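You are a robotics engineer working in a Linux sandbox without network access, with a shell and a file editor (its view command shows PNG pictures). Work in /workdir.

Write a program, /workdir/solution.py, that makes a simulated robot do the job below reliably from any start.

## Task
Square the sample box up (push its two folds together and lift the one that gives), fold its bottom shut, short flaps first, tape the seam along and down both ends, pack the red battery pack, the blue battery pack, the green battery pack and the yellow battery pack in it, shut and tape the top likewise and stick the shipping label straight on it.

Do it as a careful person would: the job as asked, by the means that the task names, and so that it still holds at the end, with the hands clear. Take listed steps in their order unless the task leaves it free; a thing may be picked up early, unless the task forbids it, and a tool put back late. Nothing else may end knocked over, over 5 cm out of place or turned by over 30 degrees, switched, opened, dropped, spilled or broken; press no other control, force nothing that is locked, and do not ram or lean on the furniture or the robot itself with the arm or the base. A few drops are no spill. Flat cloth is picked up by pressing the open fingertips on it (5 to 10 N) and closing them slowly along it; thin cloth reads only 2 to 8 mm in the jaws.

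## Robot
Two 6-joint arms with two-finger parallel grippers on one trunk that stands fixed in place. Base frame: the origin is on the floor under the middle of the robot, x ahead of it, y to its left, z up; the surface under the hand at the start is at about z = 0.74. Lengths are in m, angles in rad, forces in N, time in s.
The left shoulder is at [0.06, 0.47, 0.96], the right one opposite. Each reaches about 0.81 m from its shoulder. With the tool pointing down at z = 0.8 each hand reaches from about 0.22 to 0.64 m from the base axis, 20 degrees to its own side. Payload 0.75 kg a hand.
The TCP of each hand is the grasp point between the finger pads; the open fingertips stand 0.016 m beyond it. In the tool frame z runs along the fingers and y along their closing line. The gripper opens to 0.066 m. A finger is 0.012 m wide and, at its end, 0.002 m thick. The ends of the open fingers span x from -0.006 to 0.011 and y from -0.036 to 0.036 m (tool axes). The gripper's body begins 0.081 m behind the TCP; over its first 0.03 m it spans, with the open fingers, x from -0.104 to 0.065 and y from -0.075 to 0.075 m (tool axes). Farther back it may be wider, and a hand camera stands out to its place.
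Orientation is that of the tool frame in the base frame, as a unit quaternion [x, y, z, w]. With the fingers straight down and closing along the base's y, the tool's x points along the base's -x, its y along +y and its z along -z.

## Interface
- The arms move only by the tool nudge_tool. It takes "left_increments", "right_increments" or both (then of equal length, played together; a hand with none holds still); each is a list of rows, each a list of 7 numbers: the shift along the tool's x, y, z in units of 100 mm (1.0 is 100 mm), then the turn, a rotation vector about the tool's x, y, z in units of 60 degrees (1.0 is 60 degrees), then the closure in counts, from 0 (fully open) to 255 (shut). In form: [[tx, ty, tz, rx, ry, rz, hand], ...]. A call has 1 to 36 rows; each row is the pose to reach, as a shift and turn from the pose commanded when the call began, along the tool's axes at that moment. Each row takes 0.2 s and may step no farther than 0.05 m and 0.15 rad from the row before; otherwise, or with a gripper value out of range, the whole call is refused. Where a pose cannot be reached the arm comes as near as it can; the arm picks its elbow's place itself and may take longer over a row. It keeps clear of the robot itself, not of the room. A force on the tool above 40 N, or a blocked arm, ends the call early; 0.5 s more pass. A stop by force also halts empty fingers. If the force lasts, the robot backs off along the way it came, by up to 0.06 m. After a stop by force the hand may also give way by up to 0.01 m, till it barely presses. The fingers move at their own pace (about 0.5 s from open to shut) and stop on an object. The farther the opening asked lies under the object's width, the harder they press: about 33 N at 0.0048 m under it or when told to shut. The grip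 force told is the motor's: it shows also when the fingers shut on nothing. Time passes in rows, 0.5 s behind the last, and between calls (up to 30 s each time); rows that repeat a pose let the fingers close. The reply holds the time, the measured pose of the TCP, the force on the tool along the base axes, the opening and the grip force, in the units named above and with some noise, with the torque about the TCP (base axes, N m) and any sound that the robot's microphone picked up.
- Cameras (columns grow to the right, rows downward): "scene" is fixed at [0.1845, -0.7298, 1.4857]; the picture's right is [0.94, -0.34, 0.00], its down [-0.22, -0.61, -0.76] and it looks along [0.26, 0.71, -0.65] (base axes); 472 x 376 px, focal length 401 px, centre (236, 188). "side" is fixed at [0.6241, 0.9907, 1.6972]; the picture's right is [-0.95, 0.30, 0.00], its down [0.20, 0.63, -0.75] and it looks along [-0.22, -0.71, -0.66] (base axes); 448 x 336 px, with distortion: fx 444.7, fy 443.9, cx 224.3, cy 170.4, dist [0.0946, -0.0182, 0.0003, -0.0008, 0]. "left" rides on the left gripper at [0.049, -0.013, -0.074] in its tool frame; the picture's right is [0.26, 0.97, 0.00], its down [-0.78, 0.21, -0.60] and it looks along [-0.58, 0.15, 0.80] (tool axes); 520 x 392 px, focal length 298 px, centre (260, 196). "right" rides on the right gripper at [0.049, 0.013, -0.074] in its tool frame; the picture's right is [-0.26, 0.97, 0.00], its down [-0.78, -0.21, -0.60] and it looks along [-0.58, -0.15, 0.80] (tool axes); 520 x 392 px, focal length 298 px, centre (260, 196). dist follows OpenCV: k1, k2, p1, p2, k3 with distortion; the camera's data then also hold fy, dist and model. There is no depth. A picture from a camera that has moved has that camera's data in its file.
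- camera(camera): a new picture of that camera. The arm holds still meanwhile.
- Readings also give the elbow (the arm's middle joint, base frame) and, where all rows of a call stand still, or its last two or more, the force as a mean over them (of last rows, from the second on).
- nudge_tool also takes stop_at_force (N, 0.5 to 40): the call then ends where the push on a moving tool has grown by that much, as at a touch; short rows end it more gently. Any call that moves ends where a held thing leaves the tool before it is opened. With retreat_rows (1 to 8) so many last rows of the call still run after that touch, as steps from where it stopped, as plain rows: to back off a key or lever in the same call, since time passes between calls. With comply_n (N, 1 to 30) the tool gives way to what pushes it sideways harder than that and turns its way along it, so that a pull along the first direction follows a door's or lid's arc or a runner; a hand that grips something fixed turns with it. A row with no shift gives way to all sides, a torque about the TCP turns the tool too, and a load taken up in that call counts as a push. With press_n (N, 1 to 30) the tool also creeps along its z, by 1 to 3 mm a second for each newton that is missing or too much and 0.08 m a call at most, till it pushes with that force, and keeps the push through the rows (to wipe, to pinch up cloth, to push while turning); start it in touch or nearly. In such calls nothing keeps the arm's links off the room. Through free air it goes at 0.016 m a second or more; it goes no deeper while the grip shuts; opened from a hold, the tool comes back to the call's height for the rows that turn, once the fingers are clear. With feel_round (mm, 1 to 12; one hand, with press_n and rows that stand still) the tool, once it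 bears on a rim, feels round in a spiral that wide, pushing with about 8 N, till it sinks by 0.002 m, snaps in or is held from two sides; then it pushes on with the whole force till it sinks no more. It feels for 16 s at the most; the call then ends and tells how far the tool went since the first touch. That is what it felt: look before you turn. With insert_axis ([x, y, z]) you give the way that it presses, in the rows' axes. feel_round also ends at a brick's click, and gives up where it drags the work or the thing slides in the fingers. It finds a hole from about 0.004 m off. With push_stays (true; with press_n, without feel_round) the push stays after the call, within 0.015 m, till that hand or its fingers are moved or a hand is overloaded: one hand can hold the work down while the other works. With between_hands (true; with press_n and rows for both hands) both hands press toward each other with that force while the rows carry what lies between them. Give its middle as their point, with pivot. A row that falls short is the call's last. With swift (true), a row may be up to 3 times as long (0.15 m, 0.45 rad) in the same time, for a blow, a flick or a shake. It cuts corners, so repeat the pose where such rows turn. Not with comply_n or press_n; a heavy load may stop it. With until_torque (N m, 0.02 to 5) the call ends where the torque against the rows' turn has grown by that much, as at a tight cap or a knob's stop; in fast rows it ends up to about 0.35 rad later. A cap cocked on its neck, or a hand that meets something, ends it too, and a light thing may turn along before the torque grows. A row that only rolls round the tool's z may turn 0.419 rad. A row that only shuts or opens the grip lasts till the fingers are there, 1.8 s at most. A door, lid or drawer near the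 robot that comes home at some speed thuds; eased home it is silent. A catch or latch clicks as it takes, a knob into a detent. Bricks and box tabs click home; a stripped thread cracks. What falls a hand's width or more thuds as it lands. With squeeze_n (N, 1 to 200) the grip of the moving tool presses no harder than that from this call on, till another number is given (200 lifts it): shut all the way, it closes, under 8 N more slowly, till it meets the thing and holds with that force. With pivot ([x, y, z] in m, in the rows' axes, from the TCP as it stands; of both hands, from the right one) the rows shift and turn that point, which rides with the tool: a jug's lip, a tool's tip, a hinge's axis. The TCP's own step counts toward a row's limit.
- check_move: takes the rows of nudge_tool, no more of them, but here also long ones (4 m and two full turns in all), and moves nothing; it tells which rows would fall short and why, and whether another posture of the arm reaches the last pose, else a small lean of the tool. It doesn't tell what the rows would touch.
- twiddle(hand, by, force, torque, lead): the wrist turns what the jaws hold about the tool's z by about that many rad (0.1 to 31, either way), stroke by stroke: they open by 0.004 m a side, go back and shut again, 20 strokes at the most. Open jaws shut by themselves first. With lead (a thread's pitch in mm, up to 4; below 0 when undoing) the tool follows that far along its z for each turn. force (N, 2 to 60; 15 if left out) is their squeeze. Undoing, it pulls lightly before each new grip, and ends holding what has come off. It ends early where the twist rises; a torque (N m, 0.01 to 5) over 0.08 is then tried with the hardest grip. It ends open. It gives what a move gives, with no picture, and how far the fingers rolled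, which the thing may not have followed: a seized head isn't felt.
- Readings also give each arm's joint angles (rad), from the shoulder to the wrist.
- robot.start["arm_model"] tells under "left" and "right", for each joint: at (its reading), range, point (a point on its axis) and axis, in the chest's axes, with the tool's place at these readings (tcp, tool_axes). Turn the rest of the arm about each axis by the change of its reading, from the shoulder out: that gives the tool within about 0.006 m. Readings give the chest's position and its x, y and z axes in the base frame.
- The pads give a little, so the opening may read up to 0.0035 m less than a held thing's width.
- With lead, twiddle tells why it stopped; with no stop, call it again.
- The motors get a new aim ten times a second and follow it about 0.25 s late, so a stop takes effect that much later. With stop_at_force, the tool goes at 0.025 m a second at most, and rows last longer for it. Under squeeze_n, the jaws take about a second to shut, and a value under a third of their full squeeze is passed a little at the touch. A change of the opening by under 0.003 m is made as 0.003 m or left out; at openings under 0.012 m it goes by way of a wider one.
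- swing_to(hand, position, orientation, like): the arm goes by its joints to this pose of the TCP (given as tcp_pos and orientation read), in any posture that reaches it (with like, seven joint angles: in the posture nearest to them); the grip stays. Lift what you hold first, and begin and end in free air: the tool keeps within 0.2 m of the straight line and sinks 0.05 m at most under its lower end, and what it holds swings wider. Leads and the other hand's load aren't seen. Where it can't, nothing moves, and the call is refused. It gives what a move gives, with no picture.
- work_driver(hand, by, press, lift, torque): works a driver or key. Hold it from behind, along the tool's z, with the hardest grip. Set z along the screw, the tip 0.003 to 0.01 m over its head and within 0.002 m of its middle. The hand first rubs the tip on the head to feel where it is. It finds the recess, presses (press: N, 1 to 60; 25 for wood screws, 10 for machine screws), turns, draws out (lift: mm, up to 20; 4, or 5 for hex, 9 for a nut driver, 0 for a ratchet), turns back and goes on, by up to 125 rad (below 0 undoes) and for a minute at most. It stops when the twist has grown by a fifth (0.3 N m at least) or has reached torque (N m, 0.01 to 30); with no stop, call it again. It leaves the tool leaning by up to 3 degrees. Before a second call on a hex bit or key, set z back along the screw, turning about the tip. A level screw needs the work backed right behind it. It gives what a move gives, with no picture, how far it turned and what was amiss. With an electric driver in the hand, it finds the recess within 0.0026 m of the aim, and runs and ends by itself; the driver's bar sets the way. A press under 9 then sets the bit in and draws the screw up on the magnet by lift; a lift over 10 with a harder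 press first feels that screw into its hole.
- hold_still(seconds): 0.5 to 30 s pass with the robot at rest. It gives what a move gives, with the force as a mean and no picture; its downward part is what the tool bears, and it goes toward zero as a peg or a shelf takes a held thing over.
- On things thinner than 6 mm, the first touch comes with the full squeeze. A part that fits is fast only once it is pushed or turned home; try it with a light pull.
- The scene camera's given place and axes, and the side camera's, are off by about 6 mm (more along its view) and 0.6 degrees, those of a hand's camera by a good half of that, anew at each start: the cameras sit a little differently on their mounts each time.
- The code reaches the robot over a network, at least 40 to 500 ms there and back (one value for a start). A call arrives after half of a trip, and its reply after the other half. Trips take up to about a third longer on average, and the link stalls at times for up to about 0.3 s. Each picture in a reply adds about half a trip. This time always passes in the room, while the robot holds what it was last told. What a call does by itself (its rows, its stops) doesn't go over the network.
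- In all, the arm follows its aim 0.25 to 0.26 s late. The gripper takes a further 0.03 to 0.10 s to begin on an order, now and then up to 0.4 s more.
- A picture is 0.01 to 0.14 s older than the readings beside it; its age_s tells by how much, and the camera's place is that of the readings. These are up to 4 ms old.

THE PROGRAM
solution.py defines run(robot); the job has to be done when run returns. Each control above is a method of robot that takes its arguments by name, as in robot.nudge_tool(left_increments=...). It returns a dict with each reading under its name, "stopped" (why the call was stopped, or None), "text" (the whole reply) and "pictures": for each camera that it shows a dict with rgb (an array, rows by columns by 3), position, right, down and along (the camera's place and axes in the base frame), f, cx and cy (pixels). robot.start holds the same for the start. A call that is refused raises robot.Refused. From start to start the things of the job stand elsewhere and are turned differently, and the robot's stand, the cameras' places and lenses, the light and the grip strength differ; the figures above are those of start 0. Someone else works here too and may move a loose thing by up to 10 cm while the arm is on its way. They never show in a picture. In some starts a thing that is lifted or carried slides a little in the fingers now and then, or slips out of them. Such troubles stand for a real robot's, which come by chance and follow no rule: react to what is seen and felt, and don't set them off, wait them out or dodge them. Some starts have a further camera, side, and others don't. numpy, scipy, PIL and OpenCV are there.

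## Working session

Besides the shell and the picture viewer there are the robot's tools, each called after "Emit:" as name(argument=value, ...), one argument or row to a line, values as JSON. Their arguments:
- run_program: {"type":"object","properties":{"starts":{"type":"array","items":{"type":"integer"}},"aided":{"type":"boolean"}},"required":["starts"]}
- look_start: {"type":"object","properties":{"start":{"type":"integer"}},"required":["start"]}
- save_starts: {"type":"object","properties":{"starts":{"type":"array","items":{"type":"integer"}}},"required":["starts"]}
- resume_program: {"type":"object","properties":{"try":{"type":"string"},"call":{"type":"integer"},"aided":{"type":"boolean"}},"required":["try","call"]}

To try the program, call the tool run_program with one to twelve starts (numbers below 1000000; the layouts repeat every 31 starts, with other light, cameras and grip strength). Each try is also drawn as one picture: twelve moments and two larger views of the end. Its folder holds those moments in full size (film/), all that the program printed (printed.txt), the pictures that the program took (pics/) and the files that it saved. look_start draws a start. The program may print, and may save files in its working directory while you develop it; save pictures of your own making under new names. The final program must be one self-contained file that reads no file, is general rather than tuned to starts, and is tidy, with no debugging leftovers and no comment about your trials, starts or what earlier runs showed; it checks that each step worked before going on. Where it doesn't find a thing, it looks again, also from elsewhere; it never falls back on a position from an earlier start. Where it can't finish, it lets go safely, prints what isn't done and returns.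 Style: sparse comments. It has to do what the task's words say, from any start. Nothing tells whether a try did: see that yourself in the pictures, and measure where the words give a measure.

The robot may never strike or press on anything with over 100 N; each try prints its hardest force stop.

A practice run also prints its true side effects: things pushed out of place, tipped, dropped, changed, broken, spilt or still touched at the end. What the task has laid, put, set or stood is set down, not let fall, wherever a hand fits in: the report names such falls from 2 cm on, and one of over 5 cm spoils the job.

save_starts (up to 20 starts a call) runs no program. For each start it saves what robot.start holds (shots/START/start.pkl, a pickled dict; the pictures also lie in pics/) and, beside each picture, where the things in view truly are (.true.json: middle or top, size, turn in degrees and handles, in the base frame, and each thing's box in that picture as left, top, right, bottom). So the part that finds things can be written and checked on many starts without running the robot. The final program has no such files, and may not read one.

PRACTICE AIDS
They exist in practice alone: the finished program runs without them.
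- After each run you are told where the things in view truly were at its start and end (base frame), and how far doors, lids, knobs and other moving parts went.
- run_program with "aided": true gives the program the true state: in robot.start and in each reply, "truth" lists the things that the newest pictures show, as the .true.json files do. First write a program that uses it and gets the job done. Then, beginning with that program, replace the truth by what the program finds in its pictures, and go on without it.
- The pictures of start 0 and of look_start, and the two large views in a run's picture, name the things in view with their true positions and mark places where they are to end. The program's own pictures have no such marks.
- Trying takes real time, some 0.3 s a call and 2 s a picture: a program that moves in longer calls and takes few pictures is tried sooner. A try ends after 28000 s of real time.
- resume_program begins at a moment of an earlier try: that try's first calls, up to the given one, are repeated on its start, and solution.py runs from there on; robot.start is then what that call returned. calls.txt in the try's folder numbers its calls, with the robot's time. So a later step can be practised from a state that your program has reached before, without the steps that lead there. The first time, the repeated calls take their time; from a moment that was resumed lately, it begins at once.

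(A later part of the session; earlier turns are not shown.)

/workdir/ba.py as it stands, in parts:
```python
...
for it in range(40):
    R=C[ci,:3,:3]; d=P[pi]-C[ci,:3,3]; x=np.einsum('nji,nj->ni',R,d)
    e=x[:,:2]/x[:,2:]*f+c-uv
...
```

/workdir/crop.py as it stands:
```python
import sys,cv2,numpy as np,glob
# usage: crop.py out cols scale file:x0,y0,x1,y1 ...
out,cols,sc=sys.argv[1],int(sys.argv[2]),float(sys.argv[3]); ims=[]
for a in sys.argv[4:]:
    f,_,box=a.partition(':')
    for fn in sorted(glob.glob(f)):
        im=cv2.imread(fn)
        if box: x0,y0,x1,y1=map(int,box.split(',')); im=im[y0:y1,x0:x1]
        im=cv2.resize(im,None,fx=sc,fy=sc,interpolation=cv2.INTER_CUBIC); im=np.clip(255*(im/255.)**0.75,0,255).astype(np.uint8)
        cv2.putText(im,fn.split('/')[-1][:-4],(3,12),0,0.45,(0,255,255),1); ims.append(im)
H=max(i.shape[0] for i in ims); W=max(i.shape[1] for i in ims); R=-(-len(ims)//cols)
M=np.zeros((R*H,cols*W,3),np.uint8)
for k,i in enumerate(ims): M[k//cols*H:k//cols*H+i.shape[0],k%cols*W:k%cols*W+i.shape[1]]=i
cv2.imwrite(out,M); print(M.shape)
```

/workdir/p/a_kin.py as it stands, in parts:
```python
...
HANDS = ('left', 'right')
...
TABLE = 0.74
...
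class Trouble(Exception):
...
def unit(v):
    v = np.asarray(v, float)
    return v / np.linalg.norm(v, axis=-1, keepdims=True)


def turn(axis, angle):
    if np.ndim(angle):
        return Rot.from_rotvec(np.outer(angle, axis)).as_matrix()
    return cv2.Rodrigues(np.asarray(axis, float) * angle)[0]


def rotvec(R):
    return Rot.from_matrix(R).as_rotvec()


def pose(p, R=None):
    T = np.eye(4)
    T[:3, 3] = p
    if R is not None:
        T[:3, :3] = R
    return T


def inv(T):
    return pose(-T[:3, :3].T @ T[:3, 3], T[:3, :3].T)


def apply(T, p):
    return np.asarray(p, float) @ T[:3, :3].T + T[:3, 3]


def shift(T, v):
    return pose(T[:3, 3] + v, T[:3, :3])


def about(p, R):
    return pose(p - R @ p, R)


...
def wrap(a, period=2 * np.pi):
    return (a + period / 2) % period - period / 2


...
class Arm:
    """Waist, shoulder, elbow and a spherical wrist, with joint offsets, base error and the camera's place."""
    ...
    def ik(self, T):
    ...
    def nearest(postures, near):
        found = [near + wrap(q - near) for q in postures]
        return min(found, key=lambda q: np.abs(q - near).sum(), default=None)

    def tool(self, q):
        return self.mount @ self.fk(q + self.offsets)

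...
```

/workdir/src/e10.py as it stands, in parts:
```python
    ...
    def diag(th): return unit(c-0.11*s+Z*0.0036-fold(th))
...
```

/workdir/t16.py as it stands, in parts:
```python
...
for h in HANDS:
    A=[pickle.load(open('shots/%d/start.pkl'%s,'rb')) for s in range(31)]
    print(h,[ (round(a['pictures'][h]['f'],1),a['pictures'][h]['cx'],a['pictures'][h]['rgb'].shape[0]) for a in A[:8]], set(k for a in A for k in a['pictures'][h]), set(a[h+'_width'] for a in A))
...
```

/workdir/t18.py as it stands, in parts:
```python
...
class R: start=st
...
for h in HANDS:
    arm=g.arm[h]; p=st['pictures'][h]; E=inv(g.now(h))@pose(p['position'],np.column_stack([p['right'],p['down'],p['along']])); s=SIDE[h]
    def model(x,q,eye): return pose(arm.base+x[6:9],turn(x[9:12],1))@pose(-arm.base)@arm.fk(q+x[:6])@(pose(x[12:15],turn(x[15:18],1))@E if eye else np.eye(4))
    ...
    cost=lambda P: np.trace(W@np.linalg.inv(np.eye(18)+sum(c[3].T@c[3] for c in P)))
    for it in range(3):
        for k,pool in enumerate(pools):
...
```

```bash
cd /workdir; cat > p/c_see.py <<'E'


# ---------------------------------------------------------------- pictures

def sample(image, uv):
    shape = uv.shape[:-1]
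    uv = uv.reshape(-1, 2).astype(np.float32)
    grid = np.pad(uv, ((0, -len(uv) % 512 or 512), (0, 0))).reshape(-1, 512, 2)
    values = cv2.remap(image, grid, None, cv2.INTER_LINEAR, borderValue=0)
    return values.reshape(-1, *image.shape[2:])[:len(uv)].reshape(shape + image.shape[2:])


def strokes(lines, spacing=0.005):
    """Points along straight lines, and their directions."""
    points, ways = [], []
    for a, b in np.asarray(lines, float):
        n = max(2, int(np.linalg.norm(b - a) / spacing))
        points.append(a + np.outer((np.arange(n) + 0.5) / n, b - a))
        ways.append(np.tile(unit(b - a), (n, 1)))
    return np.vstack(points), np.vstack(ways)


class View:
    def __init__(self, picture, place, free=None):
        self.rgb = np.asarray(picture['rgb'], np.uint8)
        self.f, self.middle = picture['f'], np.array([picture['cx'], picture['cy']]) - 0.5
        self.place = place
        self.free = np.ones(self.rgb.shape[:2], np.float32) if free is None else free
        tone = np.log(cv2.GaussianBlur(self.rgb.astype(np.float32), (0, 0), 0.7) + 12)
        self.tone = tone - 0.45 * tone.mean(2, keepdims=True)

    def project(self, points):
        p = apply(inv(self.place), points)
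        return p[..., :2] / np.maximum(p[..., 2:], 0.01) * self.f + self.middle

    def rays(self, uv):
        return unit(np.c_[(uv - self.middle) / self.f, np.ones(len(uv))]) @ self.place[:3, :3].T

    def ground(self, uv, height):
        rays = self.rays(uv)
        return self.place[:3, 3] + rays * ((height - self.place[2, 3]) / np.minimum(rays[:, 2], -1e-3))[:, None]

    def shows(self, points):
        return sample(self.free, self.project(points)) > 0.99

    def normals(self, points, ways):
        uv = self.project(points)
        along = unit(self.project(points + 1e-3 * ways) - uv + 1e-9)
        return uv, along[..., ::-1] * [-1, 1]

    def edges(self, points, ways, reach):
        """For points on lines: the nearest strong edge across the line, the line's normal and the edge's weight."""
        uv, normal = self.normals(points, ways)
        s = np.arange(-reach - 1.5, reach + 1.6, 0.5)
        across = uv[:, None] + normal[:, None] * s[:, None]
        profile = sum(sample(self.tone, across + k * normal[:, None, ::-1] * [1, -1]) for k in (-1.5, 0, 1.5)) / 3
        slope = np.linalg.norm(profile[:, 4:] - profile[:, :-4], axis=-1)
        slope[sample(self.free, across).min(1) < 0.99] = 0
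        left, here, right, s = slope[:, :-2], slope[:, 1:-1], slope[:, 2:], s[3:-3]
        merit = np.sqrt(here) * np.exp(-0.5 * (s / reach) ** 2) * (here > left) * (here >= right)
        k = np.arange(len(uv)), merit.argmax(1)
        fine = 0.25 * (right[k] - left[k]) / np.maximum(2 * here[k] - left[k] - right[k], 1e-6)
        weight = np.clip((here[k] - 0.03) / 0.09, 0, 1) * (merit[k] > 0)
        return uv + normal * (s[k[1]] + np.clip(fine, -0.5, 0.5))[:, None], normal, weight


def snap(views, model, x, spread, reaches=(5, 3, 2, 2)):
    """Fits the parameters of a model to the edges in the views; also gives the share of its lines that were found."""
    guess = x = np.array(x, float)
    for reach in reaches:
        points, ways = model.lines(x)
        found = []
        for view in views:
            k = np.flatnonzero(model.visible(x, points, view) & view.shows(points))
            if len(k):
                found.append((view, k, *view.edges(points[k], ways[k], reach)))
        if not found:
            return x, 0.0

        def misses(x):
            points = model.lines(x)[0]
            return np.concatenate([((v.project(points[k]) - uv) * n).sum(1) for v, k, uv, n, _ in found])

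        weight = np.concatenate([e[4] for e in found])
        for _ in range(4):
            e = misses(x)
            J = np.column_stack([(misses(x + d) - e) / 0.01 for d in np.diag(spread) * 0.01])
            w = weight / (1 + (e / (0.3 * reach)) ** 2) / reach
            x = x - spread * np.linalg.solve(J.T * w @ J + np.eye(len(x)), J.T * w @ e + (x - guess) / spread)
    return x, float(np.mean(weight * (np.abs(misses(x)) < 1)))
E
cat > off.py <<'E'
import pickle,sys,glob,time,os
for f in sorted(glob.glob('/workdir/p/[a-h]_*.py')): exec(compile(open(f).read(),f,'exec'))
np.set_printoptions(suppress=True,linewidth=200,precision=4)
def load(run): return pickle.load(open('/workdir/runs/%s/log.pkl'%run,'rb'))
def campose(p):
    u,_,vt=np.linalg.svd(np.column_stack([p['right'],p['down'],p['along']])); return pose(p['position'],u@vt)
def tcp(r,h): return pose(r[h+'_tcp_pos'],Rot.from_quat(r[h+'_orientation']).as_matrix())
def draw(view,pts,scale=1,col=(0,255,0),im=None):
    im=cv2.resize(view.rgb[...,::-1],None,fx=scale,fy=scale,interpolation=cv2.INTER_CUBIC) if im is None else im
    for u in (view.project(pts)+0.5)*scale-0.5:
        if np.abs(u).max()<5000: cv2.circle(im,tuple((u*16).astype(int)),10,col,-1,cv2.LINE_AA,4)
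    return im
def grid(ims,cols,name='v/a.png'):
    h=max(i.shape[0] for i in ims); w=max(i.shape[1] for i in ims); ims=[np.pad(i,((0,h-i.shape[0]),(0,w-i.shape[1]),(0,0))) for i in ims]
    ims+=[ims[0]*0]*(-len(ims)%cols); cv2.imwrite('/workdir/'+name,np.vstack([np.hstack(ims[i:i+cols]) for i in range(0,len(ims),cols)]))
E
cat > t19.py <<'E'
exec(open('off.py').read())
def finger(p):
    x1,x0,t0,tx1,ty,tx0,z,bz=p; L=[]
    for k in (1,-1):
        A=np.array([x1,k*(0.033+t0),z]); B=np.array([x1,k*0.033,z]); C=np.array([x0,k*0.033,z])
        for a,b,n in ((A+np.array([tx1,k*ty,-1])*0.002,A+np.array([tx1,k*ty,-1])*0.03,14),(B-X*0.001,C+X*0.001,8),(C+np.array([-tx0,0,-1])*0.003,C+np.array([-tx0,0,-1])*0.04,14)):
            L+=[np.r_[a+(b-a)*t,unit(b-a)] for t in np.linspace(0,1,n)]
    L=np.array(L); return L[:,:3],L[:,3:]
V=[]
for s in range(31):
    st=pickle.load(open('shots/%d/start.pkl'%s,'rb'))
    for h in HANDS: V.append(View(st['pictures'][h],inv(tcp(st,h))@campose(st['pictures'][h])))
p=np.array([0.009,-0.003,0.002,0.36,0.4,0.36,0.016,0]); E=np.zeros((len(V),6)); SP=np.r_[[0.003]*3,[0.005]*3]
class M:
    def lines(self,x):
        P,W=finger(p); T=inv(pose(x[:3],turn(x[3:],1))); P=apply(T,P-cam)+cam; return P,W@T[:3,:3].T
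    def visible(self,x,pts,v): return np.ones(len(pts),bool)
for it in range(5):
    sc=[]
    for i,v in enumerate(V):
        cam=v.place[:3,3]; E[i],s=snap([v],M(),np.zeros(6),SP,(25,15,8,4,3,2,2)); sc.append(s)
    good=[i for i in range(len(V)) if sc[i]>np.percentile(sc,30)]; obs=[]
    for i in good:
        cam=V[i].place[:3,3]; obs.append(V[i].edges(*M().lines(E[i]),4))
    def res(z):
        global p,cam
        p=z[:8]; r=[]
        for j,i in enumerate(good):
            cam=V[i].place[:3,3]; e=z[8+6*j:14+6*j]; uv,n,w=obs[j]; r+=[((V[i].project(M().lines(e)[0])-uv)*n).sum(1)*w*1.5,e/SP]
        return np.concatenate(r+[z[7:8]])
    from scipy.sparse import lil_matrix
    S=lil_matrix((len(good)*78+1,8+6*len(good)),dtype=int); S[:,:8]=1
    for j in range(len(good)): S[78*j:78*j+78,8+6*j:14+6*j]=1
    r=least_squares(res,np.r_[p,E[good].ravel()],jac_sparsity=S,loss='soft_l1',x_scale='jac',max_nfev=40); p=r.x[:8]; e=r.x[8:].reshape(-1,6)
    print(p.round(5),np.median(sc).round(2),e.mean(0)*1000,e.std(0)*1000)
ims=[]
for i in (0,1,16):
    cam=V[i].place[:3,3]; ims.append(draw(V[i],M().lines(E[i])[0]))
grid(ims,3)
E
python3 t19.py
```

```text
[ 0.0084 -0.0038  0.0022  0.2953  0.5728  0.3593  0.0132  0.    ] 0.25 [ 0.0233 -0.2022 -0.1677 -1.0405  2.9749 -1.2964] [ 2.3725  1.8867  3.5246  5.7094 15.2849  4.6803]
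[ 0.0091 -0.0037  0.001   0.2434  0.6288  0.3464  0.0106  0.    ] 0.23 [ 0.0753 -0.2767 -0.4925  0.0572 -0.1713 -0.4967] [ 2.7928  2.139   3.5669  9.5683 16.1691  6.0588]
[ 0.0081 -0.003   0.012   0.2782  0.1535  0.3323  0.0094  0.    ] 0.25 [ 0.1784 -0.3262 -0.3637 -0.3872  3.5298  1.2748] [ 2.5769  2.6237  3.7805 11.2684 19.9985 11.3277]
[ 0.0086 -0.0023  0.01    0.2247  0.3527  0.3166  0.0088  0.    ] 0.46 [-0.0504 -0.7277 -0.4381 -1.628  -0.095  -0.2951] [2.3421 1.9803 3.5191 8.6387 3.4646 8.4183]
[ 0.0087 -0.0028  0.0089  0.2062  0.4276  0.2686  0.0088  0.    ] 0.52 [ 0.1625 -0.4763 -0.1395 -0.4123  0.1936  1.1094] [ 2.2484  2.2277  2.6372 11.695   2.8055  8.1014]
```

View /workdir/v/a.png

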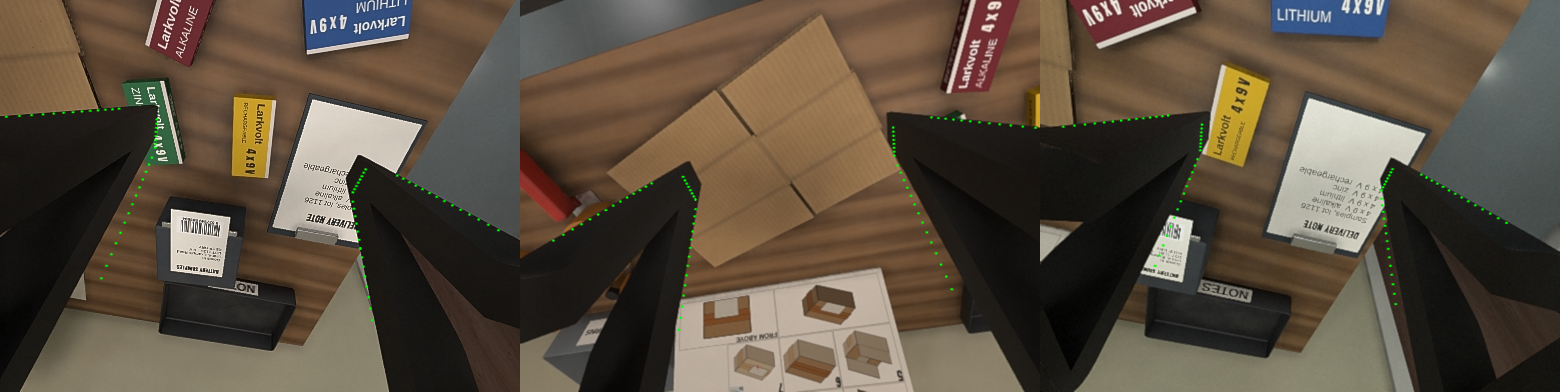

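```bash
cd /workdir; cat > t20.py <<'E'
exec(open('off.py').read())
st=pickle.load(open('shots/0/start.pkl','rb')); E=pickle.load(open('cal_0.pkl','rb'))['left'][2]; v=View(st['pictures']['left'],E)
for y,P in ((-0.033,[(157,105),(157,134),(86,260),(10,391),(0,116),(80,110)]),(0.033,[(358,155),(346,178),(364,290),(381,391),(519,262),(440,209)])):
    r=v.rays(np.array(P,float)); print((E[:3,3]+r*((y-E[1,3])/r[:,1])[:,None]).round(4).tolist())
E
python3 t20.py
```

```text
[[0.0099, -0.033, 0.0123], [-0.0008, -0.033, 0.0145], [-0.0038, -0.033, -0.0353], [-0.0045, -0.033, -0.0576], [0.0309, -0.033, -0.0469], [0.0257, -0.033, -0.0321]]
[[0.0087, 0.033, 0.0145], [-0.0009, 0.033, 0.0144], [-0.0115, 0.033, -0.025], [-0.0171, 0.033, -0.0473], [0.0248, 0.033, -0.0454], [0.0202, 0.033, -0.0278]]
```

```bash
cd /workdir; python3 - <<'E'
s=open('t19.py').read()
a=s.index('def finger'); b=s.index('V=[]')
s=s[:a]+'''def finger(p):
    L=[]
    for k,(x1,z1,x0,z0,xu,xl) in zip((-1,1),p.reshape(2,6)):
        y=k*0.033*sg; A=np.array([x1,y,z1]); C=np.array([x0,y,z0]); U=np.array([xu,y,-0.03]); D=np.array([xl,y,-0.04])
        for a,b,n in ((A+(U-A)*0.06,U,14),(A+(C-A)*0.15,A+(C-A)*0.85,8),(C+(D-C)*0.06,D,14)):
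            L+=[np.r_[a+(b-a)*t,unit(b-a)] for t in np.linspace(0,1,n)]
    L=np.array(L); return L[:,:3],L[:,3:]
'''+s[b:]
s=s.replace("p=np.array([0.009,-0.003,0.002,0.36,0.4,0.36,0.016,0])","p=np.array([0.0099,0.0123,-0.0008,0.0145,0.025,-0.004,0.0087,0.0145,-0.0009,0.0144,0.0208,-0.0153])")
s=s.replace("P,W=finger(p);","global sg; sg=-np.sign(cam[1]); P,W=finger(p);").replace("p=z[:8]","p=z[:12]").replace("z[8+6*j:14+6*j]","z[12+6*j:18+6*j]").replace("r+[z[7:8]]","r").replace("*78+1,8+6","*78,12+6").replace("S[:,:8]","S[:,:12]").replace("8+6*j:14+6*j","12+6*j:18+6*j").replace("p=r.x[:8]; e=r.x[8:]","p=r.x[:12]; e=r.x[12:]").replace("np.percentile(sc,30)","np.percentile(sc,10)").replace("range(5)","range(3)")
open('t19.py','w').write(s)
E
python3 t19.py
```

```text
[ 0.0077  0.0191 -0.0033  0.0197  0.0253 -0.0083  0.0094  0.0145 -0.0005  0.0145  0.0234 -0.012 ] 0.69 [ 0.011  -0.1747  0.4862  0.171  -0.4692  0.0337] [1.7631 1.8472 3.5107 5.2775 8.7155 3.2049]
[ 0.0067  0.0213 -0.0044  0.0218  0.0252 -0.0098  0.0097  0.0138 -0.0001  0.0138  0.0237 -0.0113] 0.95 [-0.0071 -0.2081  0.8833  0.9282 -0.5706  0.4202] [1.6667 2.289  3.5699 6.5366 8.6076 3.2134]
[ 0.0062  0.0223 -0.0051  0.0228  0.0251 -0.0105  0.0097  0.0136 -0.      0.0135  0.0237 -0.0112] 0.96 [ 0.0031 -0.2391  0.8459  0.9414 -0.4483  0.4032] [1.6797 2.4139 3.4984 6.4546 8.6841 3.2225]
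```

```bash
cd /workdir; sed -i 's/y=k\*0.033\*sg/y=k*0.035*sg/; s/p=np.array(\[0.0099.*/p=np.array([0.009,0.016,-0.003,0.016,0.025,-0.0105,0.009,0.016,-0.001,0.016,0.0237,-0.0112]); E=np.zeros((len(V),6)); SP=np.r_[[0.003]*3,[0.005]*3]/; s/loss=.soft_l1.,//; s/\*w\*1.5,e\/SP/*w*1.5,e\/SP/' t19.py; python3 - <<'E'
s=open('/workdir/t19.py').read()
s=s.replace("r+=[((V[i].project(M().lines(e)[0])-uv)*n).sum(1)*w*1.5,e/SP]","r+=[np.tanh(((V[i].project(M().lines(e)[0])-uv)*n).sum(1)/1.5)*1.5*w*1.5,e/SP]").replace("max_nfev=40","max_nfev=100,tr_options=dict(atol=1e-10,btol=1e-10)").replace("range(3)","range(2)")
open('/workdir/t19.py','w').write(s)
E
python3 t19.py
```

```text
[ 0.0045  0.0269 -0.0074  0.0275  0.0247 -0.0138  0.0078  0.0185 -0.0025  0.0185  0.0232 -0.0146] 0.66 [ 0.0014 -0.2631  0.58    0.8545 -0.018   0.7222] [1.7878 2.0623 3.5955 4.8279 8.4415 3.3334]
[ 0.0037  0.0285 -0.0084  0.0291  0.0246 -0.0145  0.0079  0.0182 -0.0024  0.0182  0.0232 -0.0145] 0.94 [ 0.002  -0.2641  0.7088  0.6601  0.0118  0.5716] [1.8097 2.195  3.7756 6.0716 8.5981 2.9291]
```

```bash
cd /workdir; python3 - <<'E'
s=open('/workdir/t19.py').read()
s=s.replace("(x1,z1,x0,z0,xu,xl)","(x1,y1,x0,y0,xu,xl)").replace("y=k*0.035*sg; A=np.array([x1,y,z1]); C=np.array([x0,y,z0])","y=k*0.033*sg; A=np.array([x1,y1*sg,0.016]); C=np.array([x0,y0*sg,0.016])")
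s=s.replace("[0.009,0.016,-0.003,0.016,0.025,-0.0105,0.009,0.016,-0.001,0.016,0.0237,-0.0112]","[0.009,-0.032,-0.001,-0.032,0.025,-0.0105,0.009,0.034,-0.001,0.034,0.0237,-0.0112]").replace("np.percentile(sc,10)","0.3").replace("range(2)","range(3)")
open('/workdir/t19.py','w').write(s)
E
python3 t19.py
```

```text
[ 0.0099 -0.0309 -0.0002 -0.0308  0.0257 -0.0112  0.0095  0.0336 -0.0003  0.0336  0.0243 -0.0111] 0.93 [ 0.0028 -0.1287  2.6457  0.5081  0.2424  0.4717] [1.869  2.6217 3.392  4.8507 8.3449 3.5202]
[ 0.0098 -0.0309 -0.0002 -0.0308  0.0256 -0.011   0.0095  0.0337 -0.0004  0.0337  0.0243 -0.0111] 0.96 [ 0.0033 -0.1184  2.5122  0.546   0.2313  0.5616] [1.8422 2.5934 3.3997 5.0249 8.7425 3.6707]
[ 0.0098 -0.0309 -0.0002 -0.0308  0.0256 -0.011   0.0095  0.0336 -0.0004  0.0337  0.0243 -0.0111] 0.96 [ 0.0032 -0.1202  2.5148  0.5319  0.2313  0.553 ] [1.842  2.5908 3.3997 5.0095 8.7393 3.6625]
```

```bash
cd /workdir; python3 - <<'E'
s=open('/workdir/t19.py').read()
a=s.index('def finger'); b=s.index('V=[]')
s=s[:a]+'''def finger(p):
    L=[]
    for A,C,U,D in p.reshape(2,4,3)*[1,sg,1]:
        for a,b,n in ((A+(U-A)*0.06,U,14),(A+(C-A)*0.15,A+(C-A)*0.85,8),(C+(D-C)*0.06,D,14)):
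            L.append(np.c_[np.linspace(a,b,n),np.tile(unit(b-a),(n,1))])
    L=np.vstack(L); return L[:,:3],L[:,3:]
'''+s[b:]
s=s.replace("p=np.array([0.009,-0.032,-0.001,-0.032,0.025,-0.0105,0.009,0.034,-0.001,0.034,0.0237,-0.0112])","p=p0=np.ravel([[.0098,-.0309,.0135],[-.0002,-.0308,.0135],[.0256,-.033,-.0325],[-.011,-.033,-.0425],[.0095,.0336,.0135],[-.0004,.0337,.0135],[.0243,.033,-.0325],[-.0111,.033,-.0425]])")
s=s.replace("z[:12]","z[:24]").replace("z[12+6*j:18+6*j]","z[24+6*j:30+6*j]").replace("r.x[:12]; e=r.x[12:]","r.x[:24]; e=r.x[24:]").replace("return np.concatenate(r)","return np.concatenate(r+[(p-p0)/0.005,z[24:].reshape(-1,6).mean(0)/SP*100])")
a=s.index('    from scipy.sparse'); b=s.index('; p=r.x')
s=s[:a]+'''    z=np.r_[p,E[good].ravel()]
    for k in range(6):
        r0=res(z); J=np.zeros((len(r0),len(z)))
        for c in range(24): J[:,c]=(res(z+np.eye(len(z))[c]*1e-6)-r0)/1e-6
        for c in range(6):
            d=np.zeros(len(z)); d[24+c::6]=1e-6; D=(res(z+d)-r0)/1e-6
            for j in range(len(good)): J[78*j:78*j+78,24+6*j+c]=D[78*j:78*j+78]; J[-6:,24+6*j+c]=D[-6:]/len(good)
        z=z-0.7*np.linalg.lstsq(J,r0,rcond=None)[0]
    class r: x=z
    pass'''+s[b:]
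s=s.replace("print(p.round(5),","print(p.round(4).reshape(-1,3).tolist(),np.abs(r0[:-30]).mean(),")
open('/workdir/t19.py','w').write(s)
E
python3 t19.py
```

```text
[[0.0146, -0.0302, 0.0027], [0.0059, -0.03, 0.0024], [0.0232, -0.0401, -0.0314], [-0.0114, -0.0346, -0.0487], [0.014, 0.0268, 0.0033], [0.0051, 0.027, 0.0036], [0.0246, 0.0386, -0.0392], [-0.0122, 0.0314, -0.0473]] 0.26085672057006326 0.96 [ 0.0023 -0.1715  0.0025 -0.005   0.0002  0.0883] [2.1455 1.6528 2.9501 3.2487 2.8287 3.4004]
[[0.0149, -0.03, 0.0019], [0.0065, -0.0297, 0.0013], [0.0203, -0.0425, -0.0257], [-0.0113, -0.0346, -0.0482], [0.0149, 0.0258, 0.0014], [0.0063, 0.0258, 0.0014], [0.0229, 0.0425, -0.0374], [-0.0111, 0.0307, -0.0468]] 0.26760611773905285 0.99 [ 0.0022 -0.1577  0.0023 -0.0344  0.0001  0.1417] [2.1546 1.6787 2.9555 3.3428 3.2134 3.5017]
[[0.015, -0.03, 0.0018], [0.0065, -0.0298, 0.0013], [0.0195, -0.0397, -0.0205], [-0.011, -0.0345, -0.0477], [0.0151, 0.0255, 0.0009], [0.0066, 0.0255, 0.0008], [0.0229, 0.0422, -0.037], [-0.0103, 0.0303, -0.0456]] 0.2668372018788304 0.99 [ 0.002  -0.1569  0.0021 -0.0256  0.0002  0.1297] [2.1526 1.6808 2.9407 3.3243 3.2961 3.5123]
```

```bash
cd /workdir; cat > p/d_cal.py <<'E'


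# ---------------------------------------------------------------- calibration

class Fingers:
    """The outline of the open fingers, as it shifts with the camera's place on the hand."""
    CORNERS = np.array([[0.017, 0.0506, -0.025], [0.0086, 0.033, 0.0155], [-0.0014, 0.033, 0.0155],
                        [-0.0215, 0.0385, -0.04]])
    SPREAD = np.repeat([0.003, 0.0035], 3)

    def __init__(self, eye):
        self.eye = eye
        both = self.CORNERS, self.CORNERS * [1, -1, 1]
        self.points, self.ways = strokes([(a + (b - a) * 0.08, b + (a - b) * 0.08) for P in both
                                          for a, b in zip(P, P[1:])], 0.002)

    def camera(self, x):
        return pose(self.eye[:3, 3] + x[:3], turn(x[3:], 1) @ self.eye[:3, :3])

    def lines(self, x):
        T = self.eye @ inv(self.camera(x))
        return apply(T, self.points), self.ways @ T[:3, :3].T

    def visible(self, x, points, view):
        return np.ones(len(points), bool)

    def free(self, view):
        mask = np.ones(view.rgb.shape[:2], np.float32)
        for k in (1, -1):
            C = self.CORNERS * [1, k, 1]
            hull = np.vstack([C[1:3], C[1] + (C[0] - C[1]) * 1.7, C[2] + (C[3] - C[2]) * 1.7, [0.01, 0.045 * k, -0.08]])
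            cv2.fillConvexPoly(mask, cv2.convexHull(view.project(hull).round().astype(np.int32)), 0)
        return cv2.erode(mask, np.ones((9, 9)), borderValue=0)


def ground_map(view, height, step):
    x, y = np.meshgrid(np.arange(0.15, 0.8, step), np.arange(-0.75, 0.6, step), indexing='ij')
    return np.stack([x, y, np.full_like(x, height)], -1)


def feature_tracks(views):
    """Features, found in the views as seen from straight above, that several views share."""
    sift, marks, groups = cv2.SIFT_create(1500, contrastThreshold=0.015), [], {}
    grid = ground_map(None, TABLE + 0.015, 0.001)
    for view in views:
        uv = view.project(grid)
        near = (sample(view.free, uv) > 0.99) & (np.linalg.norm(grid - view.place[:3, 3], axis=-1) < 0.65)
        points, codes = sift.detectAndCompute(sample(cv2.cvtColor(view.rgb, cv2.COLOR_RGB2GRAY), uv),
                                              cv2.erode(near.astype(np.uint8), np.ones((9, 9))))
        spots = grid[0, 0] + np.array([[p.pt[1] - 0.25, p.pt[0] - 0.25, 0] for p in points]).reshape(-1, 3) * 0.001
        marks.append((spots, view.project(spots), np.array([p.angle for p in points]), codes))

    def root(key):
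        while groups.setdefault(key, key) != key:
            key = groups[key]
        return key

    for (i, a), (j, b) in combinations(enumerate(marks), 2):
        if min(len(a[0]), len(b[0])) < 10:
            continue
        close = np.linalg.norm(a[0][:, None] - b[0], axis=-1) < 0.12
        close &= np.abs(wrap(a[2][:, None] - b[2], 360)) < 30
        pairs = np.array([(m[0].queryIdx, m[0].trainIdx)
                          for m in cv2.BFMatcher().knnMatch(a[3], b[3], 2, close.astype(np.uint8))
                          if len(m) == 2 and m[0].distance < min(0.72 * m[1].distance, 250)])
        if len(pairs) < 10:
            continue
        _, good = cv2.findEssentialMat(a[1][pairs[:, 0]], b[1][pairs[:, 1]], views[i].f, tuple(views[i].middle),
                                       cv2.RANSAC, 0.999, 0.8)
        if good is not None and good.sum() >= 9:
            for m, n in pairs[good.ravel() > 0]:
                groups[root((i, m))] = root((j, n))
    tracks = {}
    for key in list(groups):
        tracks.setdefault(root(key), []).append(key)
    tracks = [t for t in tracks.values() if len(t) >= 3 and len({i for i, _ in t}) == len(t)]
    return np.array([(n, i, *marks[i][1][k]) for n, t in enumerate(tracks) for i, k in t]).reshape(-1, 4)


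def wooden(rgb):
    r, g, b = np.moveaxis(np.log(rgb.astype(np.float32) + 6), -1, 0)
    return (r - g > 0.17) & (r - g < 0.62) & (g - b > 0.12) & (g - b < 0.72) & (r > 3.6)


def table_plane(views):
    """The motion that lays the plane in which the views agree on the wood's grain at the table's height."""
    grid = ground_map(None, TABLE, 0.003)

    def placed(x):
        return pose([0.42, 0, TABLE + x[0]], turn([x[1] * 4, x[2] * 2, 0], 1)) @ pose([-0.42, 0, -TABLE])

    grey = [np.log(cv2.GaussianBlur(v.rgb.astype(np.float32).mean(2), (0, 0), 1.2) + 6) for v in views]
    masks = []
    for v in views:
        uv = v.project(grid)
        ok = wooden(sample(v.rgb, uv)) & (sample(v.free, uv) > 0.99)
        ok &= np.linalg.norm(grid - v.place[:3, 3], axis=-1) < 0.6
        masks.append(cv2.erode(ok.astype(np.float32), np.ones((9, 9))))
    masks = np.array(masks)

    def discord(x):
        points = apply(placed(x), grid)
        maps = np.array([sample(image, v.project(points)) for v, image in zip(views, grey)])
        grain = np.array([np.clip(m - cv2.GaussianBlur(m, (0, 0), 2), -0.04, 0.04) for m in maps]) * masks
        return -((grain.sum(0) ** 2 - (grain ** 2).sum(0)) / (masks.sum(0) + 1)).sum()

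    start = min(([z, 0, 0] for z in np.arange(-0.015, 0.016, 0.003)), key=discord)
    best = minimize(discord, start, method='Nelder-Mead',
                    options=dict(initial_simplex=start + np.eye(4, 3) * 0.002, xatol=1e-4, fatol=1e9))
    return inv(placed(best.x))


def calibrate(arms, shots):
    """Fits joint offsets, base errors and camera places to shots, each (hand, posture, view)."""
    spread = np.r_[0.003, 0.01, 0.01, 0.04, 0.02, 0.04, np.repeat([0.005, 0.008], 3), Fingers.SPREAD]
    views = [view for *_, view in shots]
    x, outlines = np.zeros((2, 18)), []
    for k, h in enumerate(HANDS):
        fingers = Fingers(arms[h].eye)
        mean = np.mean([v.rgb for hand, _, v in shots if hand == h], 0)
        view = View(dict(rgb=mean, f=views[0].f, cx=views[0].middle[0] + 0.5, cy=views[0].middle[1] + 0.5), arms[h].eye)
        x[k, 12:] = snap([view], fingers, np.zeros(6), Fingers.SPREAD, (30, 20, 10, 5, 3, 2))[0]
        outlines.append((fingers, view, *view.edges(*fingers.lines(x[k, 12:]), 2)))
        arms[h].free = fingers.free(View(dict(rgb=mean, f=view.f, cx=view.middle[0] + 0.5, cy=view.middle[1] + 0.5),
                                         fingers.camera(x[k, 12:])))
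    for h, _, view in shots:
        view.free = arms[h].free

    def adopt(x):
        for h, p, (fingers, *_) in zip(HANDS, x.reshape(2, 18), outlines):
            arm = arms[h]
            arm.offsets, arm.eye = p[:6], fingers.camera(p[12:])
            arm.mount = shift(about(arm.base, turn(p[9:12], 1)), p[6:9])
        for h, q, view in shots:
            view.place = arms[h].tool(q) @ arms[h].eye

    adopt(x)
    seen = feature_tracks(views)
    if len(seen) < 300:
        raise Trouble('the pictures show too little to calibrate the arms')
    point, shot = seen[:, :2].astype(int).T
    slopes = np.c_[(seen[:, 2:] - views[0].middle) / views[0].f, np.ones(len(seen))]

    def misses(x, weight):
        adopt(x)
        C = np.array([v.place for v in views])[shot]
        ray = unit(np.einsum('nij,nj->ni', C[:, :3, :3], slopes))
        across = (np.eye(3) - ray[:, :, None] * ray[:, None]) * weight[:, None, None]
        A, b = np.zeros((point[-1] + 1, 3, 3)) + 1e-6 * np.eye(3), np.zeros((point[-1] + 1, 3, 1))
        np.add.at(A, point, across)
        np.add.at(b, point, across @ C[:, :3, 3:])
        p = np.einsum('nji,nj->ni', C[:, :3, :3], np.linalg.solve(A, b)[point, :, 0] - C[:, :3, 3])
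        return (p[:, :2] / np.maximum(p[:, 2:], 0.1) - slopes[:, :2]) * views[0].f

    def residuals(x, weight):
        rims = [((v.project(fingers.lines(p[12:])[0]) - uv) * n).sum(1) * w
                for p, (fingers, v, uv, n, w) in zip(x.reshape(2, 18), outlines)]
        return np.r_[(misses(x, weight) * np.sqrt(weight)[:, None]).ravel(), rims[0], rims[1], x / np.tile(spread, 2)]

    x, weight = x.ravel(), np.ones(len(seen))
    for scale in (20, 8, 3, 1.5, 0.8, 0.6, 0.6):
        for _ in range(2):
            error = np.linalg.norm(misses(x, weight), axis=1)
            weight = 1 / (1 + (error / scale) ** 2) ** 2 / max(1, scale) + 1e-4
        x = least_squares(residuals, x, x_scale=np.tile(spread, 2), max_nfev=3, args=(weight,)).x
    adopt(x)
    level = table_plane(views)
    for arm in arms.values():
        arm.mount = level @ arm.mount
    for view in views:
        view.place = level @ view.place
    return float(np.median(error)), x.reshape(2, 18), level, np.bincount(shot[error < 1])
E
cat >> off.py <<'E'
def survey(run):
    st,L=load(run); arms={h:Arm(h) for h in HANDS}
    for h in HANDS: arms[h].eye=inv(tcp(st,h))@campose(st['pictures'][h])
    shots=[(e['args']['camera'],e['q'][e['args']['camera']],View(e['reply']['pictures'][e['args']['camera']],None)) for e in L if e['call']=='camera' and e['args']['camera'] in HANDS][:22]
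    T={}
    for e in L:
        if e['call']=='camera':
            for t in e['reply'].get('truth') or []: T[(t['name'],*np.round(t.get('centre',t.get('top')),2)[:2])]=t
    return arms,shots,list(T.values())
E
cat > t21.py <<'E'
exec(open('off.py').read())
for run in sys.argv[1:]:
    arms,shots,truth=survey(run); t=time.time(); err,x,level,cnt=calibrate(arms,shots); print(run,'%.1fs'%(time.time()-t),'err %.2f'%err,cnt)
    for p in x: print('  off',np.degrees(p[:6]).round(2),'base',(p[6:9]*1000).round(1),np.degrees(p[9:12]).round(2),'eye',(p[12:15]*1000).round(1),np.degrees(p[15:]).round(2))
    print('  level',(apply(level,[.42,0,.74])[2]-.74).round(4),np.degrees(rotvec(level[:3,:3])).round(2))
    pickle.dump((arms,shots,truth),open('runs/%s/cal.pkl'%run,'wb'))
E
python3 t21.py 043_start0 043_start12 043_start23 043_start11; python3 -c "
import pickle,numpy as np
for h,(o,B,E) in pickle.load(open('cal_0.pkl','rb')).items(): print(h,np.degrees(o).round(2),E[:3,3].round(4))"
```

```text
043_start0 25.4s err 0.43 [149 116  85   1  87  64  85 102 152 113 107  19  15   1  78  55  63  40  49   2  63]
  off [-0.11  0.04  0.11  3.18 -0.08 -1.06] base [ 0.3  1.9 -2. ] [-0.16 -0.28  0.79] eye [-1.7  0.9  0.9] [-0.21 -0.24  0.13]
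  off [-0.11  0.1   0.15  1.97 -0.01 -0.31] base [-0.3 -1.9  2. ] [ 0.43  0.28 -0.75] eye [ 1.5 -2.   0.9] [ 0.25 -0.21  0.32]
  level -0.0044 [ 1.91 -0.39  0.  ]
043_start12 26.6s err 0.30 [115 206 159 109 193 194 217 218 257 202 118 218 278  53 270 140 240 305 208  56 271]
  off [ 0.02 -0.4   0.   -0.54  1.71 -1.57] base [ 1.6  0.2 -0.8] [ 0.08  0.11 -0.16] eye [ 1.2 -1.7  2.6] [ 0.02  0.2  -0.37]
  off [ 0.05  0.41 -0.56 -1.08  0.85 -0.89] base [-1.6 -0.2  0.8] [ 0.04 -0.11  0.37] eye [1.9 0.4 1. ] [-0.34  0.38  0.2 ]
  level -0.0024 [1.14 0.35 0.  ]
043_start23 27.4s err 0.56 [151 179 161  76 117 182 247 180 306 171  21  62  50   7  27 155 193 237 159  21 175]
  off [ 0.02  0.23 -0.41 -1.87 -0.1   0.23] base [-7.3  1.9 -1.6] [-0.06 -0.07 -0.15] eye [-1.6 -0.5  3.9] [ 0.27 -0.05  0.28]
  off [-0.12  0.03  0.13  4.44  1.66 -2.34] base [ 7.3 -1.9  1.6] [ 0.29  0.07 -0.87] eye [ 1.3 -0.7 -0.3] [0.01 0.35 0.63]
  level -0.0027 [ 1.61 -0.29  0.  ]
043_start11 33.0s err 0.47 [206 161  95  91 173 251 200 120 254 112 224  52 108   2 168 129 199 121 207   8 112]
  off [-0.09  0.46 -0.12  2.6   2.32  1.2 ] base [ 6.5  1.5 -0.1] [-0.05  0.09  0.62] eye [-2.5  1.   8.3] [ 0.26 -0.03  0.01]
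  off [ 0.04  0.76  0.1  -0.62 -2.32 -2.26] base [-6.5 -1.5  0.1] [ 0.07 -0.09  0.27] eye [ 4.6  5.7 -1.2] [ 0.02 -0.08  0.31]
  level 0.0005 [ 0.87 -1.46  0.  ]
left [-0.08 -0.26  0.08  3.04 -0.12 -1.29] [ 0.0476 -0.0122 -0.074 ]
right [-0.06 -0.16 -0.09  2.01  0.12  0.37] [ 0.0503  0.0103 -0.0778]
```

```bash
cd /workdir; python3 - <<'E'
s=open('off.py').read()
s=s.replace("    T={}\n","""    Q=[arms[h].nearest(arms[h].ik(campose(e['reply']['pictures'][h])@inv(arms[h].eye)),e['q'][h]) for e in L if e['call']=='camera' for h in [e['args']['camera']] if h in HANDS][:22]
    if os.environ.get('V'): print([np.abs(np.degrees(a-s[1])).max().round(2) for a,s in zip(Q,shots)],[e['reply']['pictures'][e['args']['camera']]['age_s'] for e in L if e['call']=='camera'][:8],L[4]['reply']['pictures'] if 0 else '')
    shots=[(h,q,v) for (h,_,v),q in zip(shots,Q)]
    T={}
""")
open('off.py','w').write(s)
E
V=1 python3 t21.py 043_start0 043_start11 | sed 's/np.float64//g'; python3 - <<'E'
exec(open('/workdir/off.py').read())
st,L=load('043_start0'); print({k:v for k,v in st['pictures']['left'].items() if k!='rgb'},st['left_tcp_pos'],st['left_orientation'])
arms,shots,truth=pickle.load(open('/workdir/runs/043_start0/cal.pkl','rb'))
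grid([cv2.resize(v.rgb[...,::-1]*(0.5+0.5*v.free[...,None]),None,fx=0.43,fy=0.43,interpolation=cv2.INTER_AREA).astype(np.uint8) for h,q,v in shots],7)
E
```

```text
[(0.25), (0.32), (0.19), (0.38), (0.31), (0.25), (0.24), (0.32), (0.18), (0.35), (0.14), (0.74), (0.52), (0.05), (0.37), (1.71), (0.24), (0.4), (0.37), (0.18), (0.28), (0.15)] [0.115, 0.129, 0.121, 0.135, 0.127, 0.109, 0.112, 0.106] 
043_start0 32.2s err 0.22 [181 160 146  37 174 165 136 119 183 132 190  26  76  16 111  75  84 103  41   2  84]
  off [-0.1   0.1  -0.07  3.05 -0.05 -1.23] base [0.7 2.6 0.1] [-0.17 -0.09  0.75] eye [-2.   0.7  0.9] [-0.31  0.02  0.06]
  off [-0.09 -0.13 -0.06  2.02  0.15  0.17] base [-0.7 -2.6 -0.1] [ 0.16  0.09 -0.66] eye [ 1.5 -2.2  0.8] [ 0.12 -0.13  0.25]
  level -0.0057 [ 1.63 -0.5   0.  ]
[(0.22), (0.58), (0.13), (0.08), (0.2), (0.07), (0.24), (0.26), (1.33), (0.18), (0.23), (0.35), (0.1), (0.1), (0.14), (0.17), (0.19), (0.23), (0.49), (0.19), (0.14), (0.18)] [0.096, 0.037, 0.041, 0.03, 0.044, 0.047, 0.027, 0.036] 
043_start11 33.1s err 0.34 [206 223 198  92 173 267 251 221 225 187 286  13 112  26 189 117 209 128 195   5 135]
  off [-0.1   0.14  0.03  2.5   2.35  0.91] base [6.9 1.  0.7] [0.01 0.32 0.7 ] eye [-2.5  0.9  8.1] [ 0.24  0.03 -0.04]
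  off [ 0.04  0.71 -0.02 -0.57 -2.29 -1.92] base [-6.9 -1.  -0.7] [-0.11 -0.32  0.25] eye [ 4.6  5.3 -1.4] [-0.16 -0.04  0.19]
  level 0.001 [ 0.13 -0.82  0.  ]
{'position': array([0.3059, 0.2095, 1.118 ]), 'right': array([-0.255 ,  0.9668,  0.0158]), 'down': array([0.786 , 0.1977, 0.5858]), 'along': array([ 0.5632,  0.1618, -0.8104]), 'f': 297.5, 'cx': 260.0, 'cy': 196.0, 'age_s': 0.124} [0.3536, 0.223, 1.0435] [0.001, 1.0, 0.006, -0.008]
```

View /workdir/v/a.png

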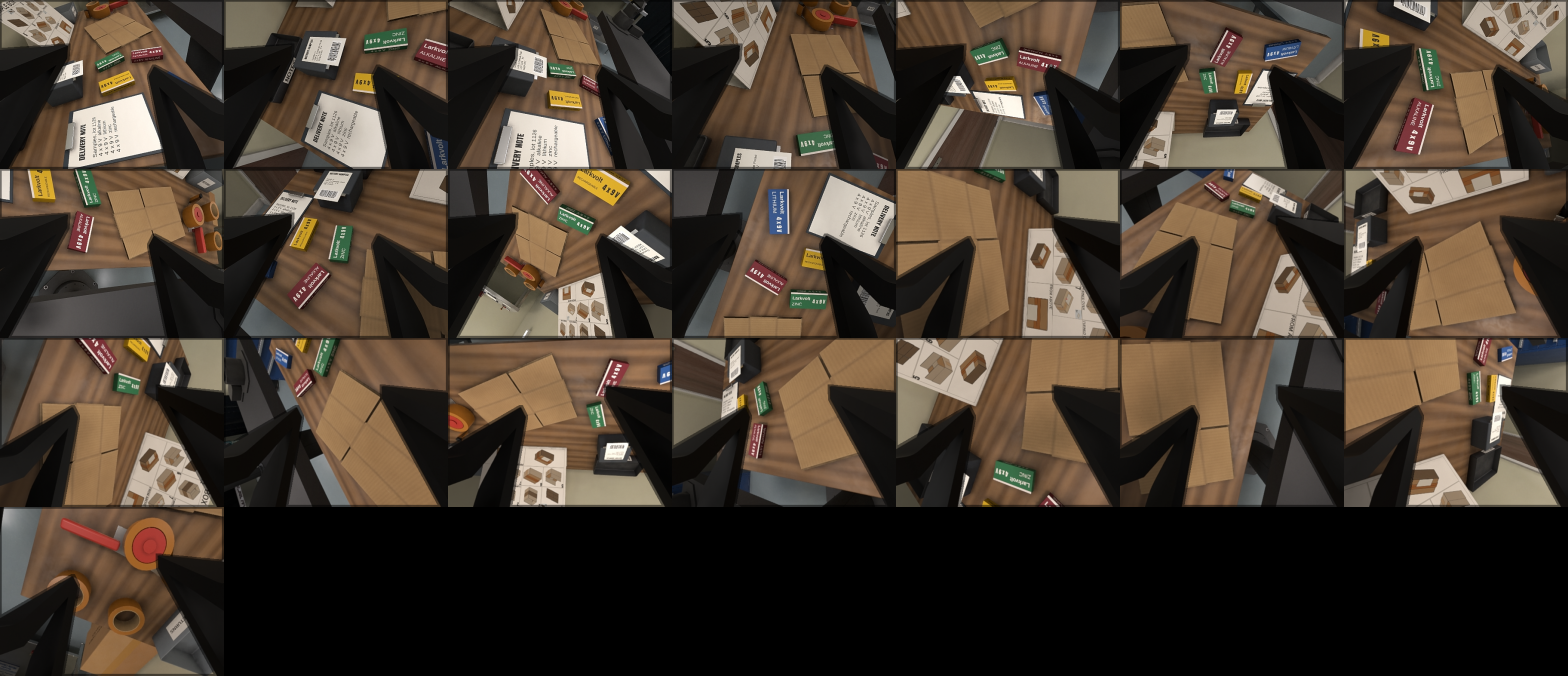

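```bash
cd /workdir; python3 - <<'E'
import pickle,numpy as np
def show(run,n):
    L=pickle.load(open('/workdir/runs/%s/log.pkl'%run,'rb')); L=L[1] if isinstance(L,tuple) else L
    seen={}
    for e in L:
        if e['call']=='camera' and n[0]<=e['n']<=n[1]:
            for t in e['reply']['truth']: seen[t['name']]=t
    for k,t in sorted(seen.items()):
        if k.startswith('sample') or 'gun' in k: print(k[7:],{a:b for a,b in t.items() if a not in('name','box','shut','open')})
show('037_start0',(0,999))
E
python3 crop.py v/a.png 3 1 "runs/038_start0/s485*:0,0,520,392" "runs/038_start0/s492*:0,0,520,392" "runs/038_start0/s494*:0,0,520,392"
```

```text
box {'centre': [0.372, -0.089, 0.787], 'size': [0.22, 0.091, 0.004], 'yaw': -177.0, 'tilt': 90, 'foot_top_z': [0.742, 0.833]}
box back bottom flap {'centre': [0.359, 0.026, 0.742], 'handles': [[0.325, -0.006, 0.742]], 'moves': 'turns', 'axis': [-1.0, -0.05, 0.0], 'pivot': [0.358, 0.064, 0.742], 'now': 90.0, 'shut_open': [90.0, 0.0]}
box back top flap {'centre': [0.356, 0.089, 0.862], 'handles': [[0.355, 0.109, 0.884]], 'moves': 'turns', 'axis': [1.0, 0.05, 0.0], 'pivot': [0.358, 0.064, 0.833], 'now': -41.3, 'shut_open': [90.0, 0.0]}
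box back wall {'centre': [0.358, 0.064, 0.787], 'moves': 'turns', 'axis': [0.0, 0.0, -1.0], 'pivot': [0.248, 0.056, 0.787], 'now': 92.5, 'shut_open': [90.0, 0.0]}
box front bottom flap {'centre': [0.37, -0.051, 0.742], 'handles': [[0.404, -0.02, 0.742]], 'moves': 'turns', 'axis': [1.0, 0.05, 0.0], 'pivot': [0.372, -0.089, 0.742], 'now': 90.0, 'shut_open': [90.0, 0.0]}
box front top flap {'centre': [0.373, -0.114, 0.862], 'handles': [[0.374, -0.133, 0.885]], 'moves': 'turns', 'axis': [-1.0, -0.05, 0.0], 'pivot': [0.372, -0.089, 0.833], 'now': -40.2, 'shut_open': [90.0, 0.0]}
box left bottom flap {'centre': [0.438, -0.01, 0.745], 'handles': [[0.406, 0.011, 0.745]], 'moves': 'turns', 'axis': [-0.09, 1.0, 0.0], 'pivot': [0.476, -0.007, 0.746], 'now': 89.7, 'shut_open': [90.0, 0.0]}
box left top flap {'centre': [0.439, -0.01, 0.835], 'handles': [[0.409, -0.013, 0.839]], 'moves': 'turns', 'axis': [0.09, -1.0, 0.0], 'pivot': [0.476, -0.007, 0.829], 'now': 81.4, 'shut_open': [90.0, 0.0]}
box left wall {'centre': [0.476, -0.007, 0.787], 'moves': 'turns', 'axis': [0.0, 0.0, -1.0], 'pivot': [0.467, 0.068, 0.787], 'now': 87.5, 'shut_open': [90.0, 0.0]}
box right bottom flap {'centre': [0.291, -0.015, 0.745], 'handles': [[0.323, -0.036, 0.745]], 'moves': 'turns', 'axis': [0.09, -1.0, 0.0], 'pivot': [0.253, -0.019, 0.746], 'now': 89.7, 'shut_open': [90.0, 0.0]}
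box right top flap {'centre': [0.291, -0.015, 0.834], 'handles': [[0.32, -0.012, 0.838]], 'moves': 'turns', 'axis': [-0.09, 1.0, 0.0], 'pivot': [0.253, -0.019, 0.829], 'now': 82.3, 'shut_open': [90.0, 0.0]}
box right wall {'centre': [0.253, -0.018, 0.787], 'moves': 'turns', 'axis': [0.0, 0.0, -1.0], 'pivot': [0.262, -0.093, 0.787], 'now': 87.5, 'shut_open': [90.0, 0.0]}
(392, 1560, 3)
```

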